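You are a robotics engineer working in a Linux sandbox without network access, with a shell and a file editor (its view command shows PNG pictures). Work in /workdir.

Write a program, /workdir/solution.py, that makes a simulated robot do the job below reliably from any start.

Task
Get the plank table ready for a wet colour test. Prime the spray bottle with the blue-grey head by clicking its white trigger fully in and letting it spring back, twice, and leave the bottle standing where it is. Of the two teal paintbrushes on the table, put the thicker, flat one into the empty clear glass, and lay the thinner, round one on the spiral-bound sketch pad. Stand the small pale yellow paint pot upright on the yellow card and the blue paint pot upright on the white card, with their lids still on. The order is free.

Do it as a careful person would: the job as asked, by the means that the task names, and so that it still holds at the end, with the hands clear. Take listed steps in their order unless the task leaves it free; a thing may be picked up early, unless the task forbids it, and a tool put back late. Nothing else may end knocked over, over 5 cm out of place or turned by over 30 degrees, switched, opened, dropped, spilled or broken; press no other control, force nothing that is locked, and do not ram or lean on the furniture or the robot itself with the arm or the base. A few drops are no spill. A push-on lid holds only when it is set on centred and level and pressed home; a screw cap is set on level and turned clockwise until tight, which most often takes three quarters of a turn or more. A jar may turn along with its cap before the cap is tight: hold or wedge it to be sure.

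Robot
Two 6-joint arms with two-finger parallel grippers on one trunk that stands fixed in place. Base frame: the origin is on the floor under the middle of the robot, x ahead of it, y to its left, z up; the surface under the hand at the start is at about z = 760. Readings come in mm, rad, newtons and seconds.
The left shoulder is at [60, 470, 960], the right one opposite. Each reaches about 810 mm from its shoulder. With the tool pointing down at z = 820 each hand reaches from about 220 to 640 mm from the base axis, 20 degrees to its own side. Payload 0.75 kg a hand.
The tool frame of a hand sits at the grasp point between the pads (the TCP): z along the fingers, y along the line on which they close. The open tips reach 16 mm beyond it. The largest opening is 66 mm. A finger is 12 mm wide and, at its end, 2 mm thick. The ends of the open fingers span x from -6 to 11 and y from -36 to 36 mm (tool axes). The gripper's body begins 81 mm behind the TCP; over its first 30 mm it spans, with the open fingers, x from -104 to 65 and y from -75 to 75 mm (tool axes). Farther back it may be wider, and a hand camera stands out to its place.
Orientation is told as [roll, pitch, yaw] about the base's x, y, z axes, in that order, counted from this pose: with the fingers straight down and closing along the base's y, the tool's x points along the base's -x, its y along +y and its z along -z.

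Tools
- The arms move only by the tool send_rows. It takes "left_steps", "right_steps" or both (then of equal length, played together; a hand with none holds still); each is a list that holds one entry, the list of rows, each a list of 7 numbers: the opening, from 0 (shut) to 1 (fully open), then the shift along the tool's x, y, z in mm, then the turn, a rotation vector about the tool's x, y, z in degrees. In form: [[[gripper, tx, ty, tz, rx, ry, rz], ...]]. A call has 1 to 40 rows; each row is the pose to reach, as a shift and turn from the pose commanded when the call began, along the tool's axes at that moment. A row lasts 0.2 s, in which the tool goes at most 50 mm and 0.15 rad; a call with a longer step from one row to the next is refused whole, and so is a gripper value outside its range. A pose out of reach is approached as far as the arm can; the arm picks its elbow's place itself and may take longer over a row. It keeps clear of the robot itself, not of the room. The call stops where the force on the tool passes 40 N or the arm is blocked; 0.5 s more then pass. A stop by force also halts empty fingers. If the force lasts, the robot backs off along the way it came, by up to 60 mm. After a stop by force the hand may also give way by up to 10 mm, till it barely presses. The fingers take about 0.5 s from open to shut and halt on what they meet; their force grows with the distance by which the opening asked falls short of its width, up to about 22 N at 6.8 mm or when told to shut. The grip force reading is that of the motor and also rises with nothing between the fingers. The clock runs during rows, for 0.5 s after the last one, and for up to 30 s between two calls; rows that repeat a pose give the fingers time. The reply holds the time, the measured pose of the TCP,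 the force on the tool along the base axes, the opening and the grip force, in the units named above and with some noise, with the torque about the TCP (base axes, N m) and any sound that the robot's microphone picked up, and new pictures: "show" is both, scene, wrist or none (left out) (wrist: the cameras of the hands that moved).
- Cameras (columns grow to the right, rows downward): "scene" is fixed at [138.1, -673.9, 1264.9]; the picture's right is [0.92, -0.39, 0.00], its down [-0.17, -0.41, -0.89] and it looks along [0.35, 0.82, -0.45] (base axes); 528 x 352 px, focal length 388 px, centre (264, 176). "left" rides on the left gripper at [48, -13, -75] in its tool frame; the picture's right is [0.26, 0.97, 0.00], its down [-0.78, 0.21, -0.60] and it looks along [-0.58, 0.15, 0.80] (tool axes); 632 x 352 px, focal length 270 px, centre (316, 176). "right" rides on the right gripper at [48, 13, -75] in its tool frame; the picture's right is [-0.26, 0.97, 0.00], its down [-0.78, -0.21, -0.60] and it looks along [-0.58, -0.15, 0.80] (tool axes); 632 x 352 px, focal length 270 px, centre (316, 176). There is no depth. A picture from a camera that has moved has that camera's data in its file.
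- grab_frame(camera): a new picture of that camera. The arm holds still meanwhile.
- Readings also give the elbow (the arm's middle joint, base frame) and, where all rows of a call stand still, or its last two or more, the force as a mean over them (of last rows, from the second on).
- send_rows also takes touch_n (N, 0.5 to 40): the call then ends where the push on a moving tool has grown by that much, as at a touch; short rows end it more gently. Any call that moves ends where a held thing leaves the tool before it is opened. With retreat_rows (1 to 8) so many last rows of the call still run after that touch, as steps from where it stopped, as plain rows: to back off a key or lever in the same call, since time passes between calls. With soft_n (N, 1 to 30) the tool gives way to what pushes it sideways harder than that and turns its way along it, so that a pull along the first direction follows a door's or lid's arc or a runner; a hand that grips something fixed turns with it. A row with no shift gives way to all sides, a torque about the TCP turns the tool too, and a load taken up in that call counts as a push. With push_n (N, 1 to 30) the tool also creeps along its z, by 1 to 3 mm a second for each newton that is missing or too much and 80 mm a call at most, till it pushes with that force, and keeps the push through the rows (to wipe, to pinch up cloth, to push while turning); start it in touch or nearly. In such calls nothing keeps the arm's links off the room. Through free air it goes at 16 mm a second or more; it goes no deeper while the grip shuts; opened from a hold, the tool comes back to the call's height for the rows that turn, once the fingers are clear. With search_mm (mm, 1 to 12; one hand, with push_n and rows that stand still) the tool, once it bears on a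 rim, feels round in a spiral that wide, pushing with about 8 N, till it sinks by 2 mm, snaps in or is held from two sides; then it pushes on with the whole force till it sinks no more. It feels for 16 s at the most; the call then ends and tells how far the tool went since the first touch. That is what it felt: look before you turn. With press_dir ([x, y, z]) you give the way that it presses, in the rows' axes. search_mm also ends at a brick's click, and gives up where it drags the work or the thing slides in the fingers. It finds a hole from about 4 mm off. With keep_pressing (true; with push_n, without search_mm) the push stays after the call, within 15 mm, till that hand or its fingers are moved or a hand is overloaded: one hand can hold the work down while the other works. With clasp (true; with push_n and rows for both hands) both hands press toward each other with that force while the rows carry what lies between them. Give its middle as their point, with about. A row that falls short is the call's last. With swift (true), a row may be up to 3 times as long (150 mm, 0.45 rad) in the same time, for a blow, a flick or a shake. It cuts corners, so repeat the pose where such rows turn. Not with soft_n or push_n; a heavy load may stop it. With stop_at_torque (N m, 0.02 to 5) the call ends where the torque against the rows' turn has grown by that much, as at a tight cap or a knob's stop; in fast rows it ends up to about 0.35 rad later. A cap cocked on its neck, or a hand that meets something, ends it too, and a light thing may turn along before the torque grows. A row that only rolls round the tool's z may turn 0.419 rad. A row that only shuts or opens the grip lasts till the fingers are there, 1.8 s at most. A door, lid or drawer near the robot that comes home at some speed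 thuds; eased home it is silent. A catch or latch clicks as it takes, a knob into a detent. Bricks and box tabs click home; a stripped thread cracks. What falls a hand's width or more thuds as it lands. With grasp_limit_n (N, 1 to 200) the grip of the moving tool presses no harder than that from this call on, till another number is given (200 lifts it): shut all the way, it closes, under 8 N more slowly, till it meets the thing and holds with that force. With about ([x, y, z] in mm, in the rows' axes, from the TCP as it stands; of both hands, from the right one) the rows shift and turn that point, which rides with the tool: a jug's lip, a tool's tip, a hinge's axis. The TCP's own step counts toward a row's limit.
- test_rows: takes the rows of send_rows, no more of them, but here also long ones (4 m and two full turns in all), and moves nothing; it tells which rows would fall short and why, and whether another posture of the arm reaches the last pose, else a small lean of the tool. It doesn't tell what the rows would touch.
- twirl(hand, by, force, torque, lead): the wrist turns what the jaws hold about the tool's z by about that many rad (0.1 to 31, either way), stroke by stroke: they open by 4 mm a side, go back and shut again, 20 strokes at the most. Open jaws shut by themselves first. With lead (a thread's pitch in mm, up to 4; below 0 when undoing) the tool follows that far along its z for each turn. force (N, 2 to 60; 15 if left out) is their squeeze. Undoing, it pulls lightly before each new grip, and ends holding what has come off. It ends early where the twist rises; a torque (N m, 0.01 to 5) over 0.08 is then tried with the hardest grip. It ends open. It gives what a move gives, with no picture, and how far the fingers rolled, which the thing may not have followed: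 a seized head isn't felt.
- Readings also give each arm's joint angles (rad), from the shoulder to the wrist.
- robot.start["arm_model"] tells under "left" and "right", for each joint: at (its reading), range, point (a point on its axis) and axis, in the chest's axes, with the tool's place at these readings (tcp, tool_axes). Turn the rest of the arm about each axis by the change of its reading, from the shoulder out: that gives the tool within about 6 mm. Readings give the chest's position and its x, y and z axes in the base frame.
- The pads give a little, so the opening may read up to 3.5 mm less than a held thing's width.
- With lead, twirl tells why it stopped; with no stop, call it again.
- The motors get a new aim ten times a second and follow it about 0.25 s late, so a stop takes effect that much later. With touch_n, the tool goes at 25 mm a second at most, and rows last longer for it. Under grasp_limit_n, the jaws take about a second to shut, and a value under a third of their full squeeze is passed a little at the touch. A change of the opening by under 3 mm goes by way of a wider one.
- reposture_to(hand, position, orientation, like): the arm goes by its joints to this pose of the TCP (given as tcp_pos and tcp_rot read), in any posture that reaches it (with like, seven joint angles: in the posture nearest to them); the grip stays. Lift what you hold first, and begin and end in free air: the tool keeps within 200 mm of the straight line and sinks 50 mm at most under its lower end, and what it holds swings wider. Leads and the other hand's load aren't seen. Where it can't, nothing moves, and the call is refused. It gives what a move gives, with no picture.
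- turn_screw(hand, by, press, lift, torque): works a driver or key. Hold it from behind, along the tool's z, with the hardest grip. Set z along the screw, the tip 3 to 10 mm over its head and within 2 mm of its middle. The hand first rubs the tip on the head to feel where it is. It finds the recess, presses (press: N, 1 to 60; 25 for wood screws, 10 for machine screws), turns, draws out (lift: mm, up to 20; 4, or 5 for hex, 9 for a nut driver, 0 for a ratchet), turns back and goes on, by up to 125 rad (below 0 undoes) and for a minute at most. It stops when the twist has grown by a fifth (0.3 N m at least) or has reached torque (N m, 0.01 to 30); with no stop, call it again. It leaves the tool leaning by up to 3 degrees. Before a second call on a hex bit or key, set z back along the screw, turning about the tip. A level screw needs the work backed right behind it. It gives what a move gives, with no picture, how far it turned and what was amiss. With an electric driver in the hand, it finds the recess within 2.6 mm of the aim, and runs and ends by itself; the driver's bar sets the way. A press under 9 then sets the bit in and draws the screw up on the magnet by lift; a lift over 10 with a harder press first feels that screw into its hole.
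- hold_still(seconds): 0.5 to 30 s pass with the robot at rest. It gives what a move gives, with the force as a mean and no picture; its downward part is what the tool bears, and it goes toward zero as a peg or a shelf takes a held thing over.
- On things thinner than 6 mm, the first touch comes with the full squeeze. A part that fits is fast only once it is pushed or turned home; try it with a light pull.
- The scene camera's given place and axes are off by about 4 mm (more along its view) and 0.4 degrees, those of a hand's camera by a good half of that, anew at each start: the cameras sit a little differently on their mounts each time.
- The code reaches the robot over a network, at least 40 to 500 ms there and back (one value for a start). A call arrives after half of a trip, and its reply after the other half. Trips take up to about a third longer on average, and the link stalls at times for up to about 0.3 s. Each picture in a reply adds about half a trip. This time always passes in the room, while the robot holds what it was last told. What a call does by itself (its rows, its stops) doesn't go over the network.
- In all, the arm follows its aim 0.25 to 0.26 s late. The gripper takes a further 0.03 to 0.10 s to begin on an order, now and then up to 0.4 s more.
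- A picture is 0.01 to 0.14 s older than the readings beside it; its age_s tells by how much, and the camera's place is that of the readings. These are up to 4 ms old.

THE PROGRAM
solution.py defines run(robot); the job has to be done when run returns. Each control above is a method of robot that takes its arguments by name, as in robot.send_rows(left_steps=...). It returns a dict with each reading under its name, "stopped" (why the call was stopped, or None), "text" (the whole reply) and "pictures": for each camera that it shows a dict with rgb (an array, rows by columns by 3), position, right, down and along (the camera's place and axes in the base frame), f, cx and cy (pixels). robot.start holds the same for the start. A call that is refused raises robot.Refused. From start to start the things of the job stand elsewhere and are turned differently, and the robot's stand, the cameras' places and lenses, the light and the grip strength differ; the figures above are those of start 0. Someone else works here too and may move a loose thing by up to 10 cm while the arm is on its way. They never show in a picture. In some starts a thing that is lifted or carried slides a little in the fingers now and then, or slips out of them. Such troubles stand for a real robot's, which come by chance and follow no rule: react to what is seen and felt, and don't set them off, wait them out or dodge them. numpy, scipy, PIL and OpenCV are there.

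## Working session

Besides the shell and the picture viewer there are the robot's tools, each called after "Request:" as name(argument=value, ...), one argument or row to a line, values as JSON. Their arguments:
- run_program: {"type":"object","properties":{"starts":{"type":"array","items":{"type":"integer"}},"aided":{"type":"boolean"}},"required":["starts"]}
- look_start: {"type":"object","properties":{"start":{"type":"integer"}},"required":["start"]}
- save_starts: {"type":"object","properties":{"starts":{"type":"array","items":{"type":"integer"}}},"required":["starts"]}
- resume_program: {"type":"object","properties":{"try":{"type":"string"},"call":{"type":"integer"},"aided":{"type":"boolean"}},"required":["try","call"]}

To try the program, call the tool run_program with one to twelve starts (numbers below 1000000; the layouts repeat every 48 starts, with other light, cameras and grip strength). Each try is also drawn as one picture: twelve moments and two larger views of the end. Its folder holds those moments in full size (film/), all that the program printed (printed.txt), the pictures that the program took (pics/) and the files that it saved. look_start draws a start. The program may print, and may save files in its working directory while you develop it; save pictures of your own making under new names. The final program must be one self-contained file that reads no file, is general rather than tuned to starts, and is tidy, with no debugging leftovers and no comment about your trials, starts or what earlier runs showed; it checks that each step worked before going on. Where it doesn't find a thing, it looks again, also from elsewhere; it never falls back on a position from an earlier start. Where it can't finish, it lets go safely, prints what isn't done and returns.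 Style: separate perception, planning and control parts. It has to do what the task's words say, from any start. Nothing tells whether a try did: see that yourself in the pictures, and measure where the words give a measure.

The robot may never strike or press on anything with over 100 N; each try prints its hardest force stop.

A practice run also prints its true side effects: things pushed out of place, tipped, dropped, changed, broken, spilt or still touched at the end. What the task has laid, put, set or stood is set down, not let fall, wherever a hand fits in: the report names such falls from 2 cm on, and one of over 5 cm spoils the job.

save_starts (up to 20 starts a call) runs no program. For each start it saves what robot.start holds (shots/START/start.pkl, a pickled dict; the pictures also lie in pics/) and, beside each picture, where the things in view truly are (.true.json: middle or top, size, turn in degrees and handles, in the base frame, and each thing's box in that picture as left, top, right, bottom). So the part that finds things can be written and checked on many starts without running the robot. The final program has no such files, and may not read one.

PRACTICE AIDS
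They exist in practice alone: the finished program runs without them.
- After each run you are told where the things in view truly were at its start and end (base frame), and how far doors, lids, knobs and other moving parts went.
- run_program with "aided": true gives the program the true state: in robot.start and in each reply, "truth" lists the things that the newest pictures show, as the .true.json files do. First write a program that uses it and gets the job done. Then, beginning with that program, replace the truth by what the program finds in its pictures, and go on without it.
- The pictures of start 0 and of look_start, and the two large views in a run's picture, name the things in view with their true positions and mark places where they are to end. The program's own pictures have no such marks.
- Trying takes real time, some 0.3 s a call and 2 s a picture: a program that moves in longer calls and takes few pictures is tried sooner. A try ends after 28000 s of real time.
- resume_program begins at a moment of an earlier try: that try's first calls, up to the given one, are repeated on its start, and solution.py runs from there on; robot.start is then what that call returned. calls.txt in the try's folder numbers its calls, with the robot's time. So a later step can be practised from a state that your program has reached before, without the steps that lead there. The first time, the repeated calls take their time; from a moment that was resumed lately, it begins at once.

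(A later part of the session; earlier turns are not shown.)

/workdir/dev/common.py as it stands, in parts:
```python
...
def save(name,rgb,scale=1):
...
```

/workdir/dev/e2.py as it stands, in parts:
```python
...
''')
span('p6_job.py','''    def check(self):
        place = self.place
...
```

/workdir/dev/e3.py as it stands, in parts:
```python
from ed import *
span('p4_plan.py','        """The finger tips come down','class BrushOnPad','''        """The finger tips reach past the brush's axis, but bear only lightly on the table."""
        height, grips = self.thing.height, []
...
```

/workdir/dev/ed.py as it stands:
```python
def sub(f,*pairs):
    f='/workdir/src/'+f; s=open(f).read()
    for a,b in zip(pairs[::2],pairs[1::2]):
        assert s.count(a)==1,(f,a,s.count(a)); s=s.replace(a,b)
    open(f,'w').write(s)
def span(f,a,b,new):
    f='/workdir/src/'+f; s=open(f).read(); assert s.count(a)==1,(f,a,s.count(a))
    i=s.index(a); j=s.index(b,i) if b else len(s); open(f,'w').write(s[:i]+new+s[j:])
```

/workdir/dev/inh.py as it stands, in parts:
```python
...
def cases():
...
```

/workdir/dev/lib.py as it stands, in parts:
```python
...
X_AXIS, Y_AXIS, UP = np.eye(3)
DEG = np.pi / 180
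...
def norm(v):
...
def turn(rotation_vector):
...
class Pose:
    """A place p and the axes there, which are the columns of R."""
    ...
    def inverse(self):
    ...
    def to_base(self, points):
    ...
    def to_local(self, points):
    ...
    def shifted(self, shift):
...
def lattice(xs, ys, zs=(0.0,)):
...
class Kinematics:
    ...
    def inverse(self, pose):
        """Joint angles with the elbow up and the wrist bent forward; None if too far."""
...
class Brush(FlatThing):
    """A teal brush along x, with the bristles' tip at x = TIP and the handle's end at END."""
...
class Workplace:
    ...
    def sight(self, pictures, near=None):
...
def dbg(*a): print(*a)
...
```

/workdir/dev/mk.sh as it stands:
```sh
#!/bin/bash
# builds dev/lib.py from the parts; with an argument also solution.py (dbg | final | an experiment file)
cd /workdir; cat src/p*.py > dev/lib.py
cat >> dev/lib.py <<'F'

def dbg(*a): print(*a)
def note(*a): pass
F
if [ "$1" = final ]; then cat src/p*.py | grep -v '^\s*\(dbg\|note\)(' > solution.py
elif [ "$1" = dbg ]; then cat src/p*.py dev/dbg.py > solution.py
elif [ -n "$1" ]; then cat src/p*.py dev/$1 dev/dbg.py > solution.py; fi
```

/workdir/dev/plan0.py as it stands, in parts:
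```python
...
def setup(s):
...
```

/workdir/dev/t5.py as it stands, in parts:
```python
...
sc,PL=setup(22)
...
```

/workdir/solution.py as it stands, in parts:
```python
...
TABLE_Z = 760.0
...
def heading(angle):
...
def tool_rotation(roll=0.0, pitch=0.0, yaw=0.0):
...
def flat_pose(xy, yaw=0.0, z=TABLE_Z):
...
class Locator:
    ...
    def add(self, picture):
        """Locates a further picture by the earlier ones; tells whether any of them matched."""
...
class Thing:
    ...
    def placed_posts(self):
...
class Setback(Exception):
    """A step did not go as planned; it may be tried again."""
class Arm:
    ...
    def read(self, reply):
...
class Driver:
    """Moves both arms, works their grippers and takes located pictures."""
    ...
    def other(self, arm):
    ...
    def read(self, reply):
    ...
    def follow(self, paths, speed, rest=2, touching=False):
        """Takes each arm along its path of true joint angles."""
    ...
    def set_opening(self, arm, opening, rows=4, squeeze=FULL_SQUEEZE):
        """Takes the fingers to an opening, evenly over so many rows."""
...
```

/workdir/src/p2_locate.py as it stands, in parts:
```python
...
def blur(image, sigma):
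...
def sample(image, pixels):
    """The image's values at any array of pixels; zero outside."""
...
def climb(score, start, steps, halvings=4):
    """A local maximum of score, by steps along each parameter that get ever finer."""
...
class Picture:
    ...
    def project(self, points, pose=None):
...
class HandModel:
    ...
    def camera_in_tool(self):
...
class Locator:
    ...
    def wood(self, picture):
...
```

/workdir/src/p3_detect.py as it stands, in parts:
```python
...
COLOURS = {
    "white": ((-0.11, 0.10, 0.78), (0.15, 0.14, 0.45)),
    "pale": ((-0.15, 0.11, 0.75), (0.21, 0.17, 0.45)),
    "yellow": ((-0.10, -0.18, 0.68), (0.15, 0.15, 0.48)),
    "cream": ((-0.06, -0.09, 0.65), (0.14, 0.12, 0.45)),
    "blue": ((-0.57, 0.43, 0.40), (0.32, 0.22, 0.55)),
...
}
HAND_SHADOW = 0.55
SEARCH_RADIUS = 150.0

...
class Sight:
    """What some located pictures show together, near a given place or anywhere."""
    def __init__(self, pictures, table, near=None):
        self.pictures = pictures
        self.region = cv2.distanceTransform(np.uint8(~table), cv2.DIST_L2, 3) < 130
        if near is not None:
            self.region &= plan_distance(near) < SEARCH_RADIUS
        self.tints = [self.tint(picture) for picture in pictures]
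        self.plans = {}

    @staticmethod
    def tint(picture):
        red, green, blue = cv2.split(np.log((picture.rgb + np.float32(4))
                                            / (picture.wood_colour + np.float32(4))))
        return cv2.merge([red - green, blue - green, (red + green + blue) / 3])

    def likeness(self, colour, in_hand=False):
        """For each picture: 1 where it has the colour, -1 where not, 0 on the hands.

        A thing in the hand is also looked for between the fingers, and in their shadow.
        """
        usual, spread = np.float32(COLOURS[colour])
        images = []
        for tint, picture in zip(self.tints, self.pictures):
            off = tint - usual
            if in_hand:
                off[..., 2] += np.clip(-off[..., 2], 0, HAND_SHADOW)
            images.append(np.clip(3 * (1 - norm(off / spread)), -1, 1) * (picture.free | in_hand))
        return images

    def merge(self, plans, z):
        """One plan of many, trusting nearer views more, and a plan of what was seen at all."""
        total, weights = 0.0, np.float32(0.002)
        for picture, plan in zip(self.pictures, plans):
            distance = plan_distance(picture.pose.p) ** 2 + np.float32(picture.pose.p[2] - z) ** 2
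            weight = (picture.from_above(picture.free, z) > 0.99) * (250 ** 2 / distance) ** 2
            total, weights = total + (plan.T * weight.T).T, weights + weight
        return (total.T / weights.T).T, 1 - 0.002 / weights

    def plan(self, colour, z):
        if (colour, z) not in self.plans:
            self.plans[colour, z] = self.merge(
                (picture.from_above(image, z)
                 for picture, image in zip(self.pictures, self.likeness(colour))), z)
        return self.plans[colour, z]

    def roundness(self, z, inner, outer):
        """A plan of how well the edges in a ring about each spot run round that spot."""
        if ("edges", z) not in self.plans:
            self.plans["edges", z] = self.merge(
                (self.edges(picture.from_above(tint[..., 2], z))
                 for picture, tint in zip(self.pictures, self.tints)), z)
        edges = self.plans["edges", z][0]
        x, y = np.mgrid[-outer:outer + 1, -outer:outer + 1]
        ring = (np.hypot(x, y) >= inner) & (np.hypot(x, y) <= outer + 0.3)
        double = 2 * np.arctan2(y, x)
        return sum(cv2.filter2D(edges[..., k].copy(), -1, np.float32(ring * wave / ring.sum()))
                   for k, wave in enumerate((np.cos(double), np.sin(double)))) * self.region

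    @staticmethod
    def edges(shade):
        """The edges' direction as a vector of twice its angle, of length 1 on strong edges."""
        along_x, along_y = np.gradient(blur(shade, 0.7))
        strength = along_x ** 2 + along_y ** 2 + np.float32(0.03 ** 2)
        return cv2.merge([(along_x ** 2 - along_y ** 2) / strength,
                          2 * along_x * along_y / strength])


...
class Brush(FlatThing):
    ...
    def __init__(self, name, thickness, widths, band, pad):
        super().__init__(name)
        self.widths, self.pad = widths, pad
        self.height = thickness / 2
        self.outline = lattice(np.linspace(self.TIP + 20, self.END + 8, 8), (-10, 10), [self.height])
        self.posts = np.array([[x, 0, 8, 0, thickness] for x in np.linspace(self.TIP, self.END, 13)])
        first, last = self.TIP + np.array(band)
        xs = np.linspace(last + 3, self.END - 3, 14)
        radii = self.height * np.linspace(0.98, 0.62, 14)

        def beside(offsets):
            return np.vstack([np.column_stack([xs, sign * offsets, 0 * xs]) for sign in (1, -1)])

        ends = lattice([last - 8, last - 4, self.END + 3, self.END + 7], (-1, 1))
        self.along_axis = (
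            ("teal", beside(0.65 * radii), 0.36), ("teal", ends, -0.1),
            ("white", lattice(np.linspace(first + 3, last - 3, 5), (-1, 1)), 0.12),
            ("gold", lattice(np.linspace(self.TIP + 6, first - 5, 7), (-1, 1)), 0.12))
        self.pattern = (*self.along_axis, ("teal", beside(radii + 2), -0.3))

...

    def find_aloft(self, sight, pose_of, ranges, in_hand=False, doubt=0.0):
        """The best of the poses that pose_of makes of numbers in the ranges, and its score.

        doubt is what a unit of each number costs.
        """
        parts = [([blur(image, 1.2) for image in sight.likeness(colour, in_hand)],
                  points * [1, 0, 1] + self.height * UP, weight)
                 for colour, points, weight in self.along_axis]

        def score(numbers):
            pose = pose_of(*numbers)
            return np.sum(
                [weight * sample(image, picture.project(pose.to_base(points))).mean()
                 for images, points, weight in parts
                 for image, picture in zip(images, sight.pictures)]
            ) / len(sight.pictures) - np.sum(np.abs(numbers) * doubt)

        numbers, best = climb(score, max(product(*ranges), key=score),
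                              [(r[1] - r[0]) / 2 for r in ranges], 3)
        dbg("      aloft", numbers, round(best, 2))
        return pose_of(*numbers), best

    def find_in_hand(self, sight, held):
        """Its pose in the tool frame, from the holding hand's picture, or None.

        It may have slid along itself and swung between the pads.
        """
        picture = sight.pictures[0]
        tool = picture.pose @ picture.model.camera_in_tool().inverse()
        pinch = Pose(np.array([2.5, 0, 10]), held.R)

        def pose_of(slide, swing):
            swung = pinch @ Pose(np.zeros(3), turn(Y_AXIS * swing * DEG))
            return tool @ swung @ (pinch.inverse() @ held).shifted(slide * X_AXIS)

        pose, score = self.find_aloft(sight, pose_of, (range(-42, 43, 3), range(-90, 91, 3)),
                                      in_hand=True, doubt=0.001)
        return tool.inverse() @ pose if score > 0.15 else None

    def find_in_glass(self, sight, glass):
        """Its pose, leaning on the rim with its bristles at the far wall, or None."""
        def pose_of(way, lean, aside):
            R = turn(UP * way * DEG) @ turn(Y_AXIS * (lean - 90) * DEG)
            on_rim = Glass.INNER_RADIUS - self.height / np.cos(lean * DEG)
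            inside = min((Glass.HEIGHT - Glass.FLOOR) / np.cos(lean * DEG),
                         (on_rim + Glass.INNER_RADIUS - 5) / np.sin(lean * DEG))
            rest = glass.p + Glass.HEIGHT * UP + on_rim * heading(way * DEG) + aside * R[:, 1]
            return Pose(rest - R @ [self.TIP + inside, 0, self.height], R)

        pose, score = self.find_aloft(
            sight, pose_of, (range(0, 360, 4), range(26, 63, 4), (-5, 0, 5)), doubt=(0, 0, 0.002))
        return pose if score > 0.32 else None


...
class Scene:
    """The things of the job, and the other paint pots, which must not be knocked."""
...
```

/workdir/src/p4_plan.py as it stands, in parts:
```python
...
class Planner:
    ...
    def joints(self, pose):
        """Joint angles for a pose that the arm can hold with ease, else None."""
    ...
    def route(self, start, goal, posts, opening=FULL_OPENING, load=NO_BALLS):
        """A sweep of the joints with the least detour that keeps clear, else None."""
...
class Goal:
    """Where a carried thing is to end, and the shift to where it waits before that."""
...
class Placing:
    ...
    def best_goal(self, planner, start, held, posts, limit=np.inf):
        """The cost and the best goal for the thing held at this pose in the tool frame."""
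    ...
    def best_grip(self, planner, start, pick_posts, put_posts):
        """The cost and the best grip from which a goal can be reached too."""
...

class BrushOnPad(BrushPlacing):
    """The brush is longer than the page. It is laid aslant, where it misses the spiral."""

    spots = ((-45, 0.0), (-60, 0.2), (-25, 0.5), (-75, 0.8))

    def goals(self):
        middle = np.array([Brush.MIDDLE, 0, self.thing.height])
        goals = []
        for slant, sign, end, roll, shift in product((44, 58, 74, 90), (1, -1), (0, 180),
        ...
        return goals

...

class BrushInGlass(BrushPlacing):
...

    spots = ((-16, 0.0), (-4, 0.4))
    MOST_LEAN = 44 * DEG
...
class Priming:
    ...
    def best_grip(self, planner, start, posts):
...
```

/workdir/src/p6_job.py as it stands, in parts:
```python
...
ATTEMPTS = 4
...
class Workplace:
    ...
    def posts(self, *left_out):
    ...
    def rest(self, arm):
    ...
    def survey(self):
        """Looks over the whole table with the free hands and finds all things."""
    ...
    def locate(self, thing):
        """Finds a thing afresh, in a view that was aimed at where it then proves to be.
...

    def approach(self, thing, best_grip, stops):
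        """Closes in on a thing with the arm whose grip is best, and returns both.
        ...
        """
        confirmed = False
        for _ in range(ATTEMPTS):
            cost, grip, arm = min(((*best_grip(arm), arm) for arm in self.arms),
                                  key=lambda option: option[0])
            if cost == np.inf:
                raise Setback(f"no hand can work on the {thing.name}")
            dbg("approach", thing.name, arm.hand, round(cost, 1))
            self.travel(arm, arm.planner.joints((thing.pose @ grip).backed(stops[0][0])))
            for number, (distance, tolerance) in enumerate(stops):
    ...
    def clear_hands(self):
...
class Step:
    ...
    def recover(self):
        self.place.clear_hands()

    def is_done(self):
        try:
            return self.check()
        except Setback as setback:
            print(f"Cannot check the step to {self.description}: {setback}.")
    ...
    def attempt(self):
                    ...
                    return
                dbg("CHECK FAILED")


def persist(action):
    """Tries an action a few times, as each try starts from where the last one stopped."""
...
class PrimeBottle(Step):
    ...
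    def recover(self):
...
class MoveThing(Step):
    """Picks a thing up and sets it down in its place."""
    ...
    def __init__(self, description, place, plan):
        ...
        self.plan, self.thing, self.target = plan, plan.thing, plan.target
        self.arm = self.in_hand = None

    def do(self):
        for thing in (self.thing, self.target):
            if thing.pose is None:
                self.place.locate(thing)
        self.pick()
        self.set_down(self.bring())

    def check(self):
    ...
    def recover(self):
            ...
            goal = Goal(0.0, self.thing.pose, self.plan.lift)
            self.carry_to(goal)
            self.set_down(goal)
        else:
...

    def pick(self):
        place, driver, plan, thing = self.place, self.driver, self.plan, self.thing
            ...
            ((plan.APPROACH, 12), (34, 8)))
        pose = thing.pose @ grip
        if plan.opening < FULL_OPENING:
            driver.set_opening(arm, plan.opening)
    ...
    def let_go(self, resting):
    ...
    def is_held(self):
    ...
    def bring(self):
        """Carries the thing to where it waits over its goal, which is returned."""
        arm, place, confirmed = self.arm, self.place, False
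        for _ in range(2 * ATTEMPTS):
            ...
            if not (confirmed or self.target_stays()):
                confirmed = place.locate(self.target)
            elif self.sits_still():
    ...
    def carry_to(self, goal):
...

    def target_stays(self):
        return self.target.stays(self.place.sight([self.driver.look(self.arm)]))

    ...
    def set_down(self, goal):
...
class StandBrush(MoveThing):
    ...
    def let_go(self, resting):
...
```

View /workdir/dev/out/a.png

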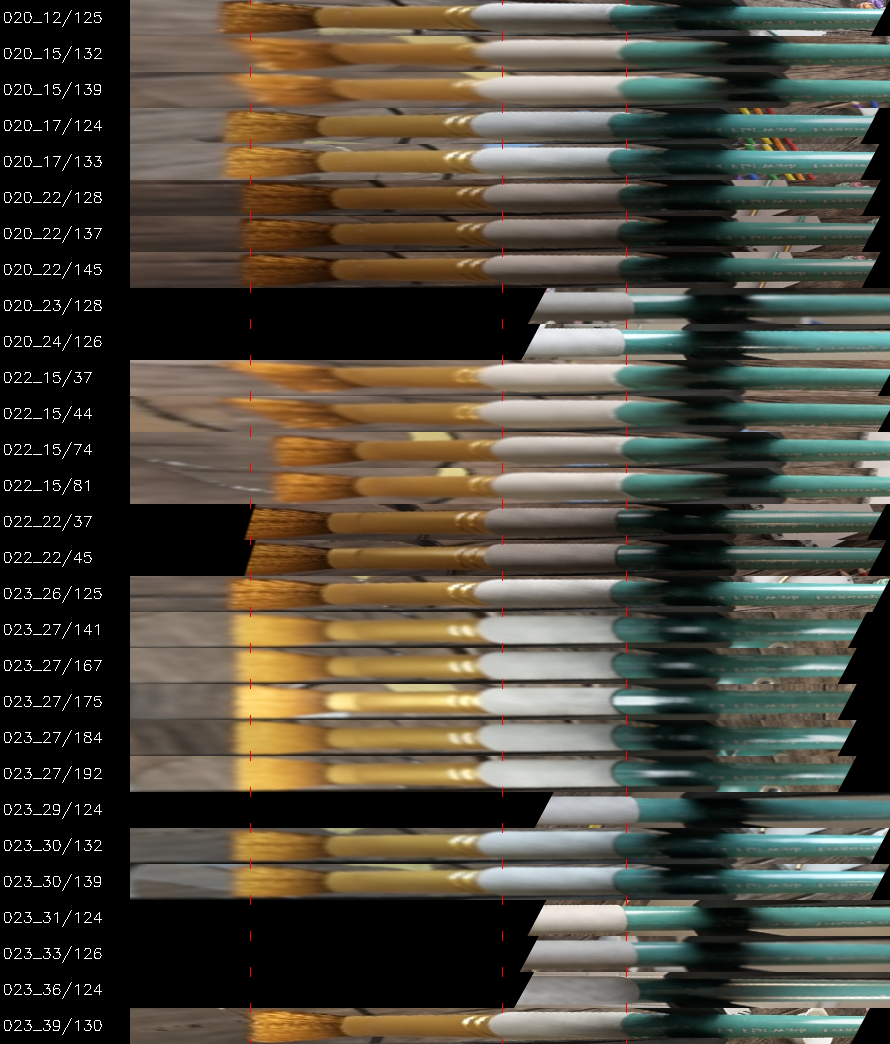

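```bash
cd /workdir; grep -n 'wood_colour' src/*.py; sed -n '/^class HandPicture/,/^class [A-Z][a-z]*[^e]:/p' src/p2_locate.py | head -75; grep -n -B12 -A6 'wood_colour =' src/p2_locate.py | tail -32; sed -n '/^def sample/,/^$/p;/^def climb/,/return/p' src/p1_geometry.py src/p2_locate.py
```

```text
src/p2_locate.py:112:        self.grain = self.grain_pose = self.has_grain = self.wood_colour = None
src/p2_locate.py:266:        self.wood_colour = {}
src/p2_locate.py:274:            self.wood_colour[hand] = self.usual_colour(own)
src/p2_locate.py:315:        colour = np.log((blur(picture.rgb, 2) + 8) / (self.wood_colour[picture.model.hand] + 8))
src/p2_locate.py:324:        picture.wood_colour = (np.median(sample(picture.rgb, pixels), axis=0) if len(pixels) > 60
src/p2_locate.py:325:                               else self.wood_colour[picture.model.hand])
src/p3_detect.py:47:                                            / (picture.wood_colour + np.float32(4))))
class HandPicture(Picture):
    """A hand camera's picture, with the joint readings it was taken at."""

    def __init__(self, data, model, joints, free):
        super().__init__(data)
        self.model, self.joints, self.free = model, joints, free
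        self.pose = model.camera(joints)
        self.grain = self.grain_pose = self.has_grain = self.wood_colour = None

    def flatten_grain(self, wood):
        """Keeps a plan of the wood's grain, as the present pose has it."""
        height = self.pose.p[2] - TABLE_Z
        shade = np.log(cv2.cvtColor(self.rgb, cv2.COLOR_RGB2GRAY) + np.float32(10))
        shade = self.from_above(blur(shade, np.clip(0.4 * self.focal / height, 0.3, 1.5)))
        known = (self.from_above(wood & self.free) > 0.99) & (
            plan_distance(self.pose.p) < min(450, 2.6 * height))
        known = known.astype(np.float32)
        level = cv2.blur(shade * known, (15, 15)) / (cv2.blur(known, (15, 15)) + 1e-3)
        self.grain = ((blur(shade, 0.9) - level) * known).astype(np.float16)
        self.has_grain = cv2.blur(known, (2 * PATCH + 1,) * 2) > 0.93
        self.grain_pose = self.pose


class HandModel:
    """How a hand and its camera truly lie for given joint readings.

    The parameters are the joints' zero errors, the give of four joints under gravity, and a
    turn of the camera about the finger tips.
    """

    SPREAD = np.array([1.5, 1.5, 2.0, 3.0, 3.0, 3.0, 0.08, 0.12, 0.5, 0.5, 0.2, 0.2, 0.2]) * DEG
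    PLAY = np.array([0.1, 0.08, 0.1, 0.15, 0.15, 0.15]) * DEG

    def __init__(self, hand, start):
        self.hand = hand
        chest = Pose(np.round(start["chest position"]), np.eye(3))
        told = start["arm_model"][hand]
        self.kinematics = Kinematics(told, chest)
        joints = np.array(told["at"])[Kinematics.MOVING_JOINTS] * self.kinematics.signs
        self.lens = Picture(start["pictures"][hand])
        self.told_mount = self.kinematics.forward(joints).inverse() @ self.lens.pose
        self.mount = self.told_mount
        self.parameters = np.zeros(len(self.SPREAD))
        self.last_seen, self.last_play = joints, np.zeros(6)

    def free_pixels(self, opening, balls):
        """The part of the picture that the fingers and balls in the tool frame leave free."""
        share = opening / FULL_OPENING
        hidden = np.zeros(self.lens.free.shape, np.uint8)
        for outline in share * FINGER_OUTLINES[:, 0] + (1 - share) * FINGER_OUTLINES[:, 1]:
            cv2.fillPoly(hidden, [np.int32(outline)], 1)
        hidden = hidden if self.hand == "left" else hidden[:, ::-1].copy()
        for *centre, radius in balls:
            pixels = self.lens.project(centre + radius * BALL, self.camera_in_tool())
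            if np.abs(pixels).max() < 3000:
                cv2.fillConvexPoly(hidden, cv2.convexHull(np.int32(pixels)), 1)
        return ~grow(hidden, 9)

    def true_joints(self, joints):
        give = self.parameters[6:10] * self.kinematics.gravity_load(joints)[1:5]
        return joints + self.parameters[:6] + np.r_[0.0, give, 0.0]

    def reading_error(self, joints):
        """True less read joint angles, with the play seen in the last picture if near."""
        nearness = np.exp(-(norm(joints - self.last_seen) / 0.6) ** 2)
        return self.true_joints(joints) - joints + nearness * self.last_play

    def note_play(self, picture):
        expected, slope, covariance = self.linearised(picture.joints)
        self.last_seen = picture.joints
        self.last_play = self.PLAY ** 2 * (
            slope[:, :6].T @ np.linalg.solve(covariance, picture.pose.minus(expected)))

    def camera_in_tool(self):
        return Pose(FINGER_TIP, turn(self.parameters[10:])) @ self.mount.shifted(-FINGER_TIP)
261-    def __init__(self, start):
262-        self.models = {hand: HandModel(hand, start) for hand in HANDS}
263-        self.pictures = []
264-        self.links = {}
265-        self.table = np.ones(PLAN_SHAPE, bool)
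266:        self.wood_colour = {}
267-
268-    def calibrate(self, pictures):
269-        """Begins with overlapping pictures from high above, taken with open fingers."""
270-        self.pictures = list(pictures)
271-        for hand, model in self.models.items():
272-            own = [picture for picture in pictures if picture.model is model]
--
312-                                    for p in pictures]), axis=0)
313-
314-    def wood(self, picture):
315-        colour = np.log((blur(picture.rgb, 2) + 8) / (self.wood_colour[picture.model.hand] + 8))
316-        shade = colour.mean(axis=2, keepdims=True)
317-        return grow((norm(colour - shade) < 0.17) & (shade[..., 0] < 0.62), -2)
318-
319-    def measure_wood(self, picture):
320-        """The colour of the nearby wood, by which the picture's other colours are judged."""
321-        spots = at_height(np.argwhere(self.table[::5, ::5]) * 5 + PLAN_CORNER, TABLE_Z)
322-        pixels = picture.project(spots[norm(spots - picture.pose.p) < 520])
323-        pixels = pixels[sample(self.wood(picture) & picture.free, pixels) > 0.99]
324:        picture.wood_colour = (np.median(sample(picture.rgb, pixels), axis=0) if len(pixels) > 60
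325-                               else self.wood_colour[picture.model.hand])
326-
327-    def link(self, first, second, reach):
328-        pixels = match_grain(self.pictures[first], self.pictures[second], reach, self.table)
329-        if pixels is not None:
330-            self.links[first, second] = pixels
def sample(image, pixels):
    """The image's values at any array of pixels; zero outside."""
    flat = np.clip(pixels, -1e4, 1e4).reshape(-1, 2).astype(np.float32)
    sheet = np.vstack([flat, np.zeros((-len(flat) % 256, 2), np.float32)]).reshape(-1, 256, 2)
    values = cv2.remap(np.asarray(image, np.float32), sheet, None, cv2.INTER_LINEAR)
    return values.reshape(-1, *image.shape[2:])[:len(flat)].reshape(pixels.shape[:-1]
                                                                    + image.shape[2:])

def climb(score, start, steps, halvings=4):
    """A local maximum of score, by steps along each parameter that get ever finer."""
    best, steps = np.array(start, float), np.array(steps, float)
    best_score = score(best)
    for _ in range(halvings + 1):
        for _ in range(12):
            trials = [best + sign * step for step in np.diag(steps) if step.any()
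                      for sign in (1, -1)]
            scores = [score(trial) for trial in trials]
            if max(scores) <= best_score:
                break
            best, best_score = trials[int(np.argmax(scores))], max(scores)
        steps /= 2
    return best, best_score
```

```bash
cd /workdir/dev; cat > e4.py <<'F'
from ed import *
span('p3_detect.py','    def likeness(self, colour, in_hand=False):','    def merge(','''    def likeness(self, colour):
        """For each picture: 1 where it has the colour, -1 where not, 0 on the hands."""
        usual, spread = np.float32(COLOURS[colour])
        return [np.clip(3 * (1 - norm((tint - usual) / spread)), -1, 1) * picture.free
                for tint, picture in zip(self.tints, self.pictures)]

''')
sub('p3_detect.py','HAND_SHADOW = 0.55\n','',
'''        first, last = self.TIP + np.array(band)
''','''        self.band = first, last = self.TIP + np.array(band)
''')
span('p3_detect.py','    def find_aloft(','    def find_in_glass(','''    @staticmethod
    def fit_aloft(pictures, parts, pose_of, ranges, doubt):
        """The best of the poses that pose_of makes of numbers in the ranges, and its score.

        The parts are (an image for each picture, points, weight), and doubt is what a unit of
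        each number costs.
        """
        def score(numbers):
            pose = pose_of(*numbers)
            return np.sum(
                [weight * sample(image, picture.project(pose.to_base(points))).mean()
                 for images, points, weight in parts for image, picture in zip(images, pictures)]
            ) / len(pictures) - np.sum(np.abs(numbers) * doubt)

        numbers, best = climb(score, max(product(*ranges), key=score),
                              [(r[1] - r[0]) / 2 for r in ranges], 3)
        dbg("      aloft", numbers, round(best, 2))
        return pose_of(*numbers), best

    def find_in_hand(self, sight, held):
        """Its pose in the tool frame, from the holding hand's picture, or None.

        It may have slid along itself and swung between the pads. Shadow and glare are strong
        there, so it is known by hue alone, and above all by where the hues begin and end.
        """
        picture = sight.pictures[0]
        tool = picture.pose @ picture.model.camera_in_tool().inverse()
        pinch = Pose(np.array([2.5, 0, 10]), held.R)
        teal, gold = ([blur(np.clip((-sight.tints[0][..., channel] - least) / 0.1, -1, 1), 1)]
                      for channel, least in ((0, 0.3), (1, 0.2)))
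        first, last = self.band

        def skin(xs, radius):
            return np.array([[x, radius * np.sin(around), self.height + radius * np.cos(around)]
                             for x in xs for around in (-0.7, 0, 0.7)])

        def pose_of(slide, swing):
            swung = pinch @ Pose(np.zeros(3), turn(Y_AXIS * swing * DEG))
            return tool @ swung @ (pinch.inverse() @ held).shifted(slide * X_AXIS)

        parts = [(teal, skin(np.linspace(last, self.END, 12)[1:-1], 4), 0.2),
                 (gold, skin(np.linspace(self.TIP, first, 8)[1:-1], 2), 0.1),
                 *((hue, skin(np.linspace(first, last, 6)[1:-1], 5), -0.05) for hue in (teal, gold))]
        for hue, x, inward, radius in ((gold, self.TIP, 1, 1.5), (gold, first, -1, 5.5),
                                       (teal, last, 1, 6.5), (teal, self.END, -1, 1.5)):
            parts += [(hue, skin(x + side * inward * np.array([1.5, 4, 7]), radius), 0.075 * side)
                      for side in (1, -1)]
        pose, score = self.fit_aloft([picture], parts, pose_of,
                                     (range(-42, 43, 3), range(-90, 91, 3)), 0.001)
        return tool.inverse() @ pose if score > 0.3 else None

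''')
sub('p3_detect.py','''        pose, score = self.find_aloft(
            sight, pose_of, (range(0, 360, 4), range(26, 63, 4), (-5, 0, 5)), doubt=(0, 0, 0.002))
''','''        parts = [([blur(image, 1.2) for image in sight.likeness(colour)],
                  points * [1, 0, 1] + self.height * UP, weight)
                 for colour, points, weight in self.along_axis]
        pose, score = self.fit_aloft(sight.pictures, parts, pose_of,
                                     (range(0, 360, 4), range(26, 63, 4), (-5, 0, 5)), (0, 0, 0.002))
''')
sub('p2_locate.py','''        pixels = pixels[sample(self.wood(picture) & picture.free, pixels) > 0.99]
        picture.wood_colour = (np.median(sample(picture.rgb, pixels), axis=0) if len(pixels) > 60
                               else self.wood_colour[picture.model.hand])
''','''        usual = self.wood_colour[picture.model.hand]
        pixels = pixels[sample(self.wood(picture) & picture.free, pixels) > 0.99]
        colours = sample(picture.rgb, pixels) if len(pixels) else np.zeros((0, 3))
        colours = colours[colours.sum(axis=1) > 0.45 * usual.sum()]
        picture.wood_colour = np.median(colours, axis=0) if len(colours) > 60 else usual
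''')
F
python e4.py; ./mk.sh; cat > inh2.py <<'F'
from inh import *
import time
rng=np.random.default_rng(0); br=Scene().flat_brush
for run,call,p,held,table in cases():
    if run=='023_start27' and call<170: p.wood_colour=np.float32([110,97,83])
    s=Sight([p],table); out=[]; sc=[]
    lib.dbg=lambda *a:sc.append(a[2])
    t=time.time(); seen=br.find_in_hand(s,held); t=time.time()-t
    tip=np.array([-130,0,7.])
    if seen is None: print(run,call,'NONE',sc); continue
    d=held.to_local(seen.to_base(tip))-tip; e=[]
    for k in range(3):
        pinch=Pose(np.array([2.5,0,10]),held.R); sl,sw=rng.uniform(-25,25),rng.uniform(-35,35)
        h2=pinch@Pose(np.zeros(3),turn(Y_AXIS*sw*DEG))@(pinch.inverse()@held).shifted(sl*X_AXIS)
        s2=br.find_in_hand(s,h2); e.append(-1 if s2 is None else round(float(norm(s2.to_base(tip)-seen.to_base(tip)))))
    print(run[1:].replace('start',''),call,d[::2],sc[0],e,end=' | ' if call%2 else '\n')
print(t)
F
timeout 570 python inh2.py
```

```text
20_12 125 [0.5 3. ] 0.69 [0, 0, 0] | 20_15 132 [4.9 1.2] 0.66 [2, 0, 3]
20_15 139 [4.7 1.2] 0.64 [0, 3, 0] | 20_17 124 [0.2 2.2] 0.69 [0, 0, 0]
20_17 133 [0.2 2.2] 0.66 [0, 0, 0] | 20_22 128 [0. 0.] 0.63 [3, 3, 3]
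20_22 137 [ 0. -0.] 0.6 [3, 3, 3] | 20_22 145 [0.4 0.4] 0.62 [2, 3, 3] | 20_23 128 [11.6 10.7] 0.47 [1, 1, 1]
20_24 126 [8.7 9.4] 0.51 [0, 0, 0]
22_15 37 [4.5 0. ] 0.66 [0, 1, 0] | 22_15 44 [4.7 0.4] 0.68 [0, 1, 0]
22_15 74 [ 4. -2.] 0.72 [0, 0, 0]
22_15 81 [ 4. -2.] 0.71 [0, 0, 0] | 22_22 37 [-0.2 -0.8] 0.6 [0, 0, 0] | 22_22 45 [-0.2 -0.8] 0.61 [0, 0, 0] | 23_26 125 [1.  2.6] 0.67 [0, 0, 0] | 23_27 141 [-1.1  0.7] 0.61 [3, 4, 0] | 23_27 167 [0.6 1.4] 0.65 [0, 0, 0] | 23_27 175 [0.4 1.4] 0.6 [0, 2, 2] | 23_27 184 [-2.1  0.4] 0.6 [3, 3, 0]
23_27 192 [0.2 1.1] 0.65 [0, 0, 1]
23_29 124 [ 1.3 -0. ] 0.51 [5, 0, 0]
23_30 132 [1.6 2.2] 0.66 [1, 0, 0]
23_30 139 [-0.5  0.7] 0.61 [2, 2, 2] | 23_31 124 [ 8.1 11.4] 0.48 [0, 6, 0]
23_33 126 [5.6 6.1] 0.54 [6, 3, 1]
23_36 124 [-0.4  0.7] 0.43 [0, 3, 3]
23_39 130 [3.2 1.1] 0.7 [0, 0, 0]
0.9334588050842285
```

```bash
cd /workdir/dev; cat > inh3.py <<'F'
from inh import *
ims=[]
for run,call,p,held,table in cases():
    if held.R[0,0]>0: continue
    tool=p.pose@p.model.camera_in_tool().inverse()
    pts=lattice(np.arange(-60,85,.2),np.arange(-9,9,.4),[7]).reshape(-1,45,3)
    uv=p.project((tool@held).to_base(pts)).astype(np.float32)
    f=lambda im:cv2.remap(im,uv[...,0].T.copy(),uv[...,1].T.copy(),cv2.INTER_LINEAR)
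    s=f(np.uint8(p.rgb)); t=f(np.uint8(127+127*np.clip((-Sight([p],table).tints[0][...,0]-0.3)/0.1,-1,1)))
    s=np.vstack([s,np.dstack([t]*3)[::2]])
    for x in (-36,59): s[:5,5*(x+60)]=(255,0,0); s[-25:,5*(x+60)]=(255,0,0)
    ims.append(s)
save('a',np.vstack(ims))
F
python inh3.py
```

```text
(no output)
```

View /workdir/dev/out/a.png

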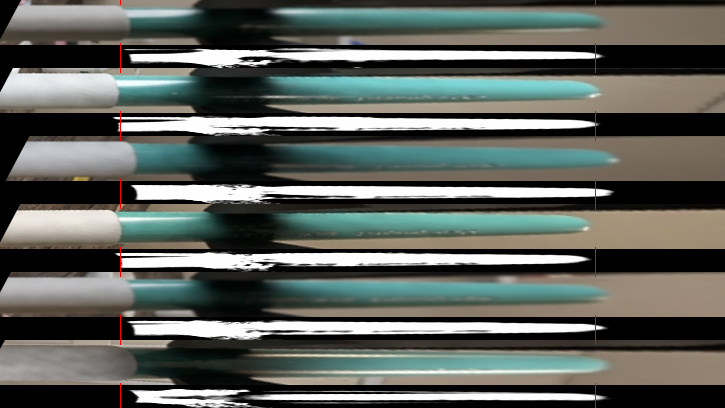

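```bash
cd /workdir/dev; cat > inh4.py <<'F'
from inh import *
np.set_printoptions(precision=2)
br=Scene().flat_brush
orig=Brush.fit_aloft
def spy(pictures,parts,pose_of,ranges,doubt):
    r=orig(pictures,parts,pose_of,ranges,doubt); p=pictures[0]
    for pose in (pose_of(0,0),r[0]):
        print('   ',np.array([w*sample(i[0],p.project(pose.to_base(pts))).mean() for i,pts,w in parts]))
    return r
br.fit_aloft=spy
lib.dbg=lambda *a:print(*a)
for run,call,p,held,table in cases():
    if run in('020_start23','023_start31'): br.find_in_hand(Sight([p],table),held)
F
python inh4.py
```

```text
      aloft [10.88  5.81] 0.47
    [ 0.1   0.    0.04  0.04  0.   -0.    0.   -0.   -0.02  0.07  0.05  0.07]
    [ 0.13  0.    0.03  0.05  0.   -0.   -0.03  0.07  0.07  0.02  0.07  0.07]
      aloft [7.69 6.  ] 0.48
    [ 0.14  0.    0.04  0.04  0.   -0.    0.   -0.    0.03  0.06 -0.01  0.08]
    [ 0.17  0.    0.03  0.05  0.   -0.    0.    0.08  0.04 -0.01  0.07  0.07]
```

```bash
cd /workdir/dev; cat > e5.py <<'F'
from ed import *
sub('p3_detect.py','''        teal, gold = ([blur(np.clip((-sight.tints[0][..., channel] - least) / 0.1, -1, 1), 1)]
                      for channel, least in ((0, 0.3), (1, 0.2)))
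''','''        teal, gold = ([blur(cv2.dilate(np.clip((-sight.tints[0][..., channel] - least) / 0.1, 0, 2),
                                       np.ones((1, 7))), 1)]
                      for channel, least in ((0, 0.2), (1, 0.1)))
''','for around in (-0.7, 0, 0.7)','for around in (-0.5, 0, 0.5)')
F
python e5.py; ./mk.sh; timeout 570 python inh2.py
```

```text
20_12 125 [0.9 3. ] 0.9 [0, 0, 1] | 20_15 132 [6.8 2.7] 0.9 [0, 0, 0]
20_15 139 [6.8 2.7] 0.89 [0, 0, 0] | 20_17 124 [-0.1  1.9] 0.89 [0, 0, 1]
20_17 133 [-0.1  2.2] 0.87 [0, 0, 0] | 20_22 128 [0.2 0.4] 0.83 [4, 4, 3]
20_22 137 [0.2 0.4] 0.82 [3, 3, 3] | 20_22 145 [0.2 0.4] 0.83 [3, 3, 3] | 20_23 128 [0.4 1.5] 0.68 [0, 0, 0]
20_24 126 [-1.5 -0. ] 0.69 [1, 0, 0]
22_15 37 [5.  1.5] 0.86 [0, 0, 0] | 22_15 44 [5.  1.5] 0.87 [0, 0, 0]
22_15 74 [ 4.1 -1.6] 0.94 [0, 0, 1]
22_15 81 [ 4.1 -1.6] 0.93 [0, 0, 1] | 22_22 37 [-0.  -0.7] 0.92 [0, 0, 1] | 22_22 45 [-0.2 -0.8] 0.92 [0, 0, 0] | 23_26 125 [1.4 2.6] 0.89 [0, 0, 0] | 23_27 141 [1.  1.8] 0.84 [0, 0, 0] | 23_27 167 [0.6 1.4] 0.85 [0, 0, 0] | 23_27 175 [0.6 1.4] 0.78 [0, 0, 0] | 23_27 184 [0.8 2.1] 0.83 [0, 0, 0]
23_27 192 [0.6 1.4] 0.84 [0, 0, 0]
23_29 124 [ 1.1 -0. ] 0.69 [1, 1, 1]
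23_30 132 [2.3 2.9] 0.88 [0, 1, 0]
23_30 139 [1.7 2.2] 0.89 [0, 0, 0] | 23_31 124 [-2.3  1.6] 0.69 [1, 0, 0]
23_33 126 [0.2 0.4] 0.69 [1, 0, 0]
23_36 124 [-0.9  0. ] 0.67 [0, 1, 0]
23_39 130 [3.6 1.4] 0.86 [0, 0, 0]
0.9521269798278809
```

```bash
cd /workdir/dev; sed -i 's/return tool.inverse() @ pose if score > 0.3 else None/return tool.inverse() @ pose if score > 0.45 else None/' ../src/p3_detect.py; python - <<'F'
import glob,re,numpy as np
for f in sorted(glob.glob('../runs/*/dbg.txt')):
    out=[]
    for l in open(f):
        m=re.search(r"^\[(\d+)\]   found ([a-z ]+) \(.*'moved', array\(\[(.*)\]\)",l)
        if m:
            v=np.array([float(x) for x in m.group(3).split(',')])
            if np.linalg.norm(v[:2])>14 and abs(v[2])<20: out.append((m.group(1),m.group(2),v[:2].round().tolist()))
    if out: print(f.split('/')[2],out[:4])
F
grep -h 'heard=' ../runs/02[03]_*/dbg.txt | sed 's/.*heard=//; s/[0-9.]\+/N/g' | sort | uniq -c | sort -rn | head -5 | cut -c1-200
```

```text
012_start10 [('40', 'spray bottle', [-27.0, 17.0])]
016_start0 [('58', 'spray bottle', [-11.0, 10.0])]
016_start3 [('60', 'spray bottle', [-18.0, -0.0])]
017_start0 [('72', 'spray bottle', [-19.0, 10.0])]
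     28 click
```

```bash
cd /workdir/dev; cat > e6.py <<'F'
from ed import *
sub('p4_plan.py','spots = ((-45, 0.0), (-60, 0.2), (-25, 0.5), (-75, 0.8))','spots = ((-45, 0.0), (-60, 0.2), (-25, 0.5), (-75, 0.8), (-95, 3.0), (0, 3.0), (25, 4.0))',
'spots = ((-16, 0.0), (-4, 0.4))','spots = ((-16, 0.0), (-4, 0.4), (12, 3.0))',
'class BrushOnPad(BrushPlacing):','''class BrushBack(BrushPlacing):
    """The brush is taken by whatever part is in reach, and laid where it once lay."""

    spots = tuple((x, abs(x - Brush.MIDDLE) / 30) for x in range(-95, 50, 20))

    def __init__(self, thing, former_pose):
        super().__init__(thing, None)
        self.former_pose = former_pose

    def goals(self):
        middle = np.array([Brush.MIDDLE, 0, self.thing.height])
        turns = [(abs(roll) / 15, turn(UP * end * DEG) @ turn(X_AXIS * roll * DEG))
                 for end, roll in product((0, 180), (0, -15, 15, -28, 28))]
        return [Goal(cost, self.former_pose @ Pose(middle - R @ middle, R), self.HOVER)
                for cost, R in turns]


class BrushOnPad(BrushPlacing):''')
sub('p6_job.py','''    def approach(self, thing, best_grip, stops):''','''    def choose(self, best_grip):
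        """The arm with the better grip, and that grip, which is None if neither has one."""
        _, grip, arm = min(((*best_grip(arm), arm) for arm in self.arms),
                           key=lambda option: option[0])
        dbg("choose", arm.hand, round(_, 1))
        return arm, grip

    def approach(self, thing, best_grip, stops):''',
'''            cost, grip, arm = min(((*best_grip(arm), arm) for arm in self.arms),
                                  key=lambda option: option[0])
            if cost == np.inf:
                raise Setback(f"no hand can work on the {thing.name}")
            dbg("approach", thing.name, arm.hand, round(cost, 1))
''','''            arm, grip = self.choose(best_grip)
            if grip is None:
                raise Setback(f"no hand can work on the {thing.name}")
''',
'''        self.place.clear_hands()

    def is_done''','''        self.place.clear_hands()

    def give_up(self):
        self.place.clear_hands()

    def is_done''',
'''        for _ in range(ATTEMPTS):
            dbg("=====", self.description)
            try:
                self.do()
''','''        for number in range(ATTEMPTS):
            dbg("=====", self.description)
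            try:
                if number >= 2:
                    self.place.survey()
                self.do()
''','''                dbg("CHECK FAILED")
''','''                dbg("CHECK FAILED")
        persist(self.give_up)
''',
'''        self.arm = self.in_hand = None

    def do(self):
        for thing in (self.thing, self.target):
            if thing.pose is None:
                self.place.locate(thing)
        self.pick()
        self.set_down(self.bring())
''','''        self.arm = self.in_hand = self.first_pose = None

    def do(self):
        if self.in_hand is not None:
            self.recover()
        for thing in (self.thing, self.target):
            if thing.pose is None:
                self.place.locate(thing)
        self.prepare()
        self.pick(self.plan)
        self.set_down(self.bring())

    def prepare(self):
        """Does what is needed before the thing can be picked up for its goal."""
''')
span('p6_job.py','    def pick(self):','        pose = thing.pose @ grip\n        if plan.opening','''    def give_up(self):
        """Lowers a thing that is still held to the table below the hand."""
        if self.in_hand is not None:
            self.thing.pose = self.arm.pose @ self.in_hand
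            height = self.thing.placed_posts()[:, 3].min() - TABLE_Z
            if self.is_held():
                self.set_down(Goal(0.0, self.thing.pose.shifted(-height * UP), UP))
            else:
                self.let_go(flat_pose(self.thing.pose.p))
        super().give_up()

    def grip_finder(self, plan):
        place, thing = self.place, self.thing
        return lambda arm: plan.best_grip(arm.planner, arm.joints, place.posts(thing, thing.support),
                                          place.posts(thing, plan.target))

    def find_goal(self, plan):
        _, goal = plan.best_goal(self.arm.planner, self.arm.joints, self.in_hand,
                                 self.place.posts(plan.target))
        if goal is None:
            raise Setback(f"the place for the {self.thing.name} is out of reach")
        return goal

    def pick(self, plan):
        driver, thing = self.driver, self.thing
        arm, grip = self.place.approach(thing, self.grip_finder(plan),
                                        ((plan.APPROACH, 12), (34, 8)))
        self.arm, self.first_pose = arm, self.first_pose or thing.pose
''')
span('p6_job.py','        arm, place, confirmed = self.arm, self.place, False','            self.carry_to(goal)\n            if not (conf','''        confirmed = False
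        for _ in range(2 * ATTEMPTS):
            goal = self.find_goal(self.plan)
''')
sub('p6_job.py','confirmed = place.locate(self.target)','confirmed = self.place.locate(self.target)',
'''    def target_stays(self):
        """The free hand''','''    def prepare(self):
        """Fetches a brush that fell where its handle cannot be gripped as the glass needs."""
        if self.first_pose and self.place.choose(self.grip_finder(self.plan))[1] is None:
            plan = BrushBack(self.thing, self.first_pose)
            self.pick(plan)
            goal = self.find_goal(plan)
            self.carry_to(goal)
            self.set_down(goal)

    def target_stays(self):
        """The free hand''')
F
python e6.py; cat > x_trouble.py <<'F'


# ---- experiment: emulated troubles (wrong beliefs stand for moved things; the fingers let go for a slip) ----
_real_run = run
def run(robot):
    rng = np.random.default_rng(int(abs(robot.start['left_tcp_pos'][0] * 10 + robot.start['right_tcp_pos'][1] * 70)))
    done = set()
    def jolt(place, thing, ok):
        true = thing.pose
        for _ in range(12):
            thing.pose = Pose(true.p + rng.uniform(40, 100) * heading(rng.uniform(0, 7)), turn(UP * rng.uniform(-.5, .5)) @ true.R)
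            mine = thing.placed_posts(); mine = mine[:, :2] if len(mine) else thing.pose.p[None, :2]
            others = place.posts(thing)
            if thing.pose.p[0] > 370 and (norm(mine[:, None] - others[:, :2]) - others[:, 2]).min() > 35 and ok():
                print('jolt', thing.name, (thing.pose.p - true.p)[:2].round()); dbg('JOLT', thing.name); return
        thing.pose = true
    pick0, bring0, carry0, down0 = MoveThing.pick, MoveThing.bring, MoveThing.carry_to, MoveThing.set_down
    def pick(s, plan):
        if (s, 'p') not in done:
            done.add((s, 'p'))
            if rng.random() < .5: jolt(s.place, s.thing, lambda: s.place.choose(s.grip_finder(plan))[1] is not None)
        pick0(s, plan)
    def bring(s):
        if (s, 'b') not in done:
            done.add((s, 'b'))
            if rng.random() < .5: jolt(s.place, s.target, lambda: s.plan.best_goal(s.arm.planner, s.arm.joints, s.in_hand, s.place.posts(s.target))[1] is not None)
        return bring0(s)
    def slip(s):
        a = s.arm; print('slip', s.thing.name, (a.pose @ s.in_hand).p.round()); dbg('SLIP')
        s.driver.set_opening(a, a.opening + 14, 1); s.driver.set_opening(a, 0, 3, s.plan.squeeze)
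        raise Setback('emulated slip')
    def carry(s, goal):
        if (s, 'c') not in done:
            done.add((s, 'c'))
            if rng.random() < .7:
                s.place.rest(s.place.other(s.arm))
                path = s.place.route(s.arm, s.arm.planner.joints((goal.pose @ s.in_hand.inverse()).shifted(goal.waiting)))
                s.driver.follow({s.arm: path[:int(min(41, rng.uniform(3, 52)))]}, Driver.STEADY)
                slip(s)
        carry0(s, goal)
    MoveThing.pick, MoveThing.bring, MoveThing.carry_to = pick, bring, carry
    PrimeBottle.PRESSES = 0
    _real_run(robot)
F
./mk.sh x_trouble.py; python -c "import ast;ast.parse(open('../solution.py').read())"; cat >> t5.py <<'F'
m=BrushBack(b,setup(22)[0].flat_brush.pose); q0=PL['left'].joints(Pose(np.array([300,480,1040.]),tool_rotation())); t=time.time()
c,g=m.best_grip(PL['left'],q0,posts(sc,b),posts(sc,b)); print(c,g and g.p,time.time()-t)
F
python t5.py | tail -1
```

```text
inf None 0.07327747344970703
```

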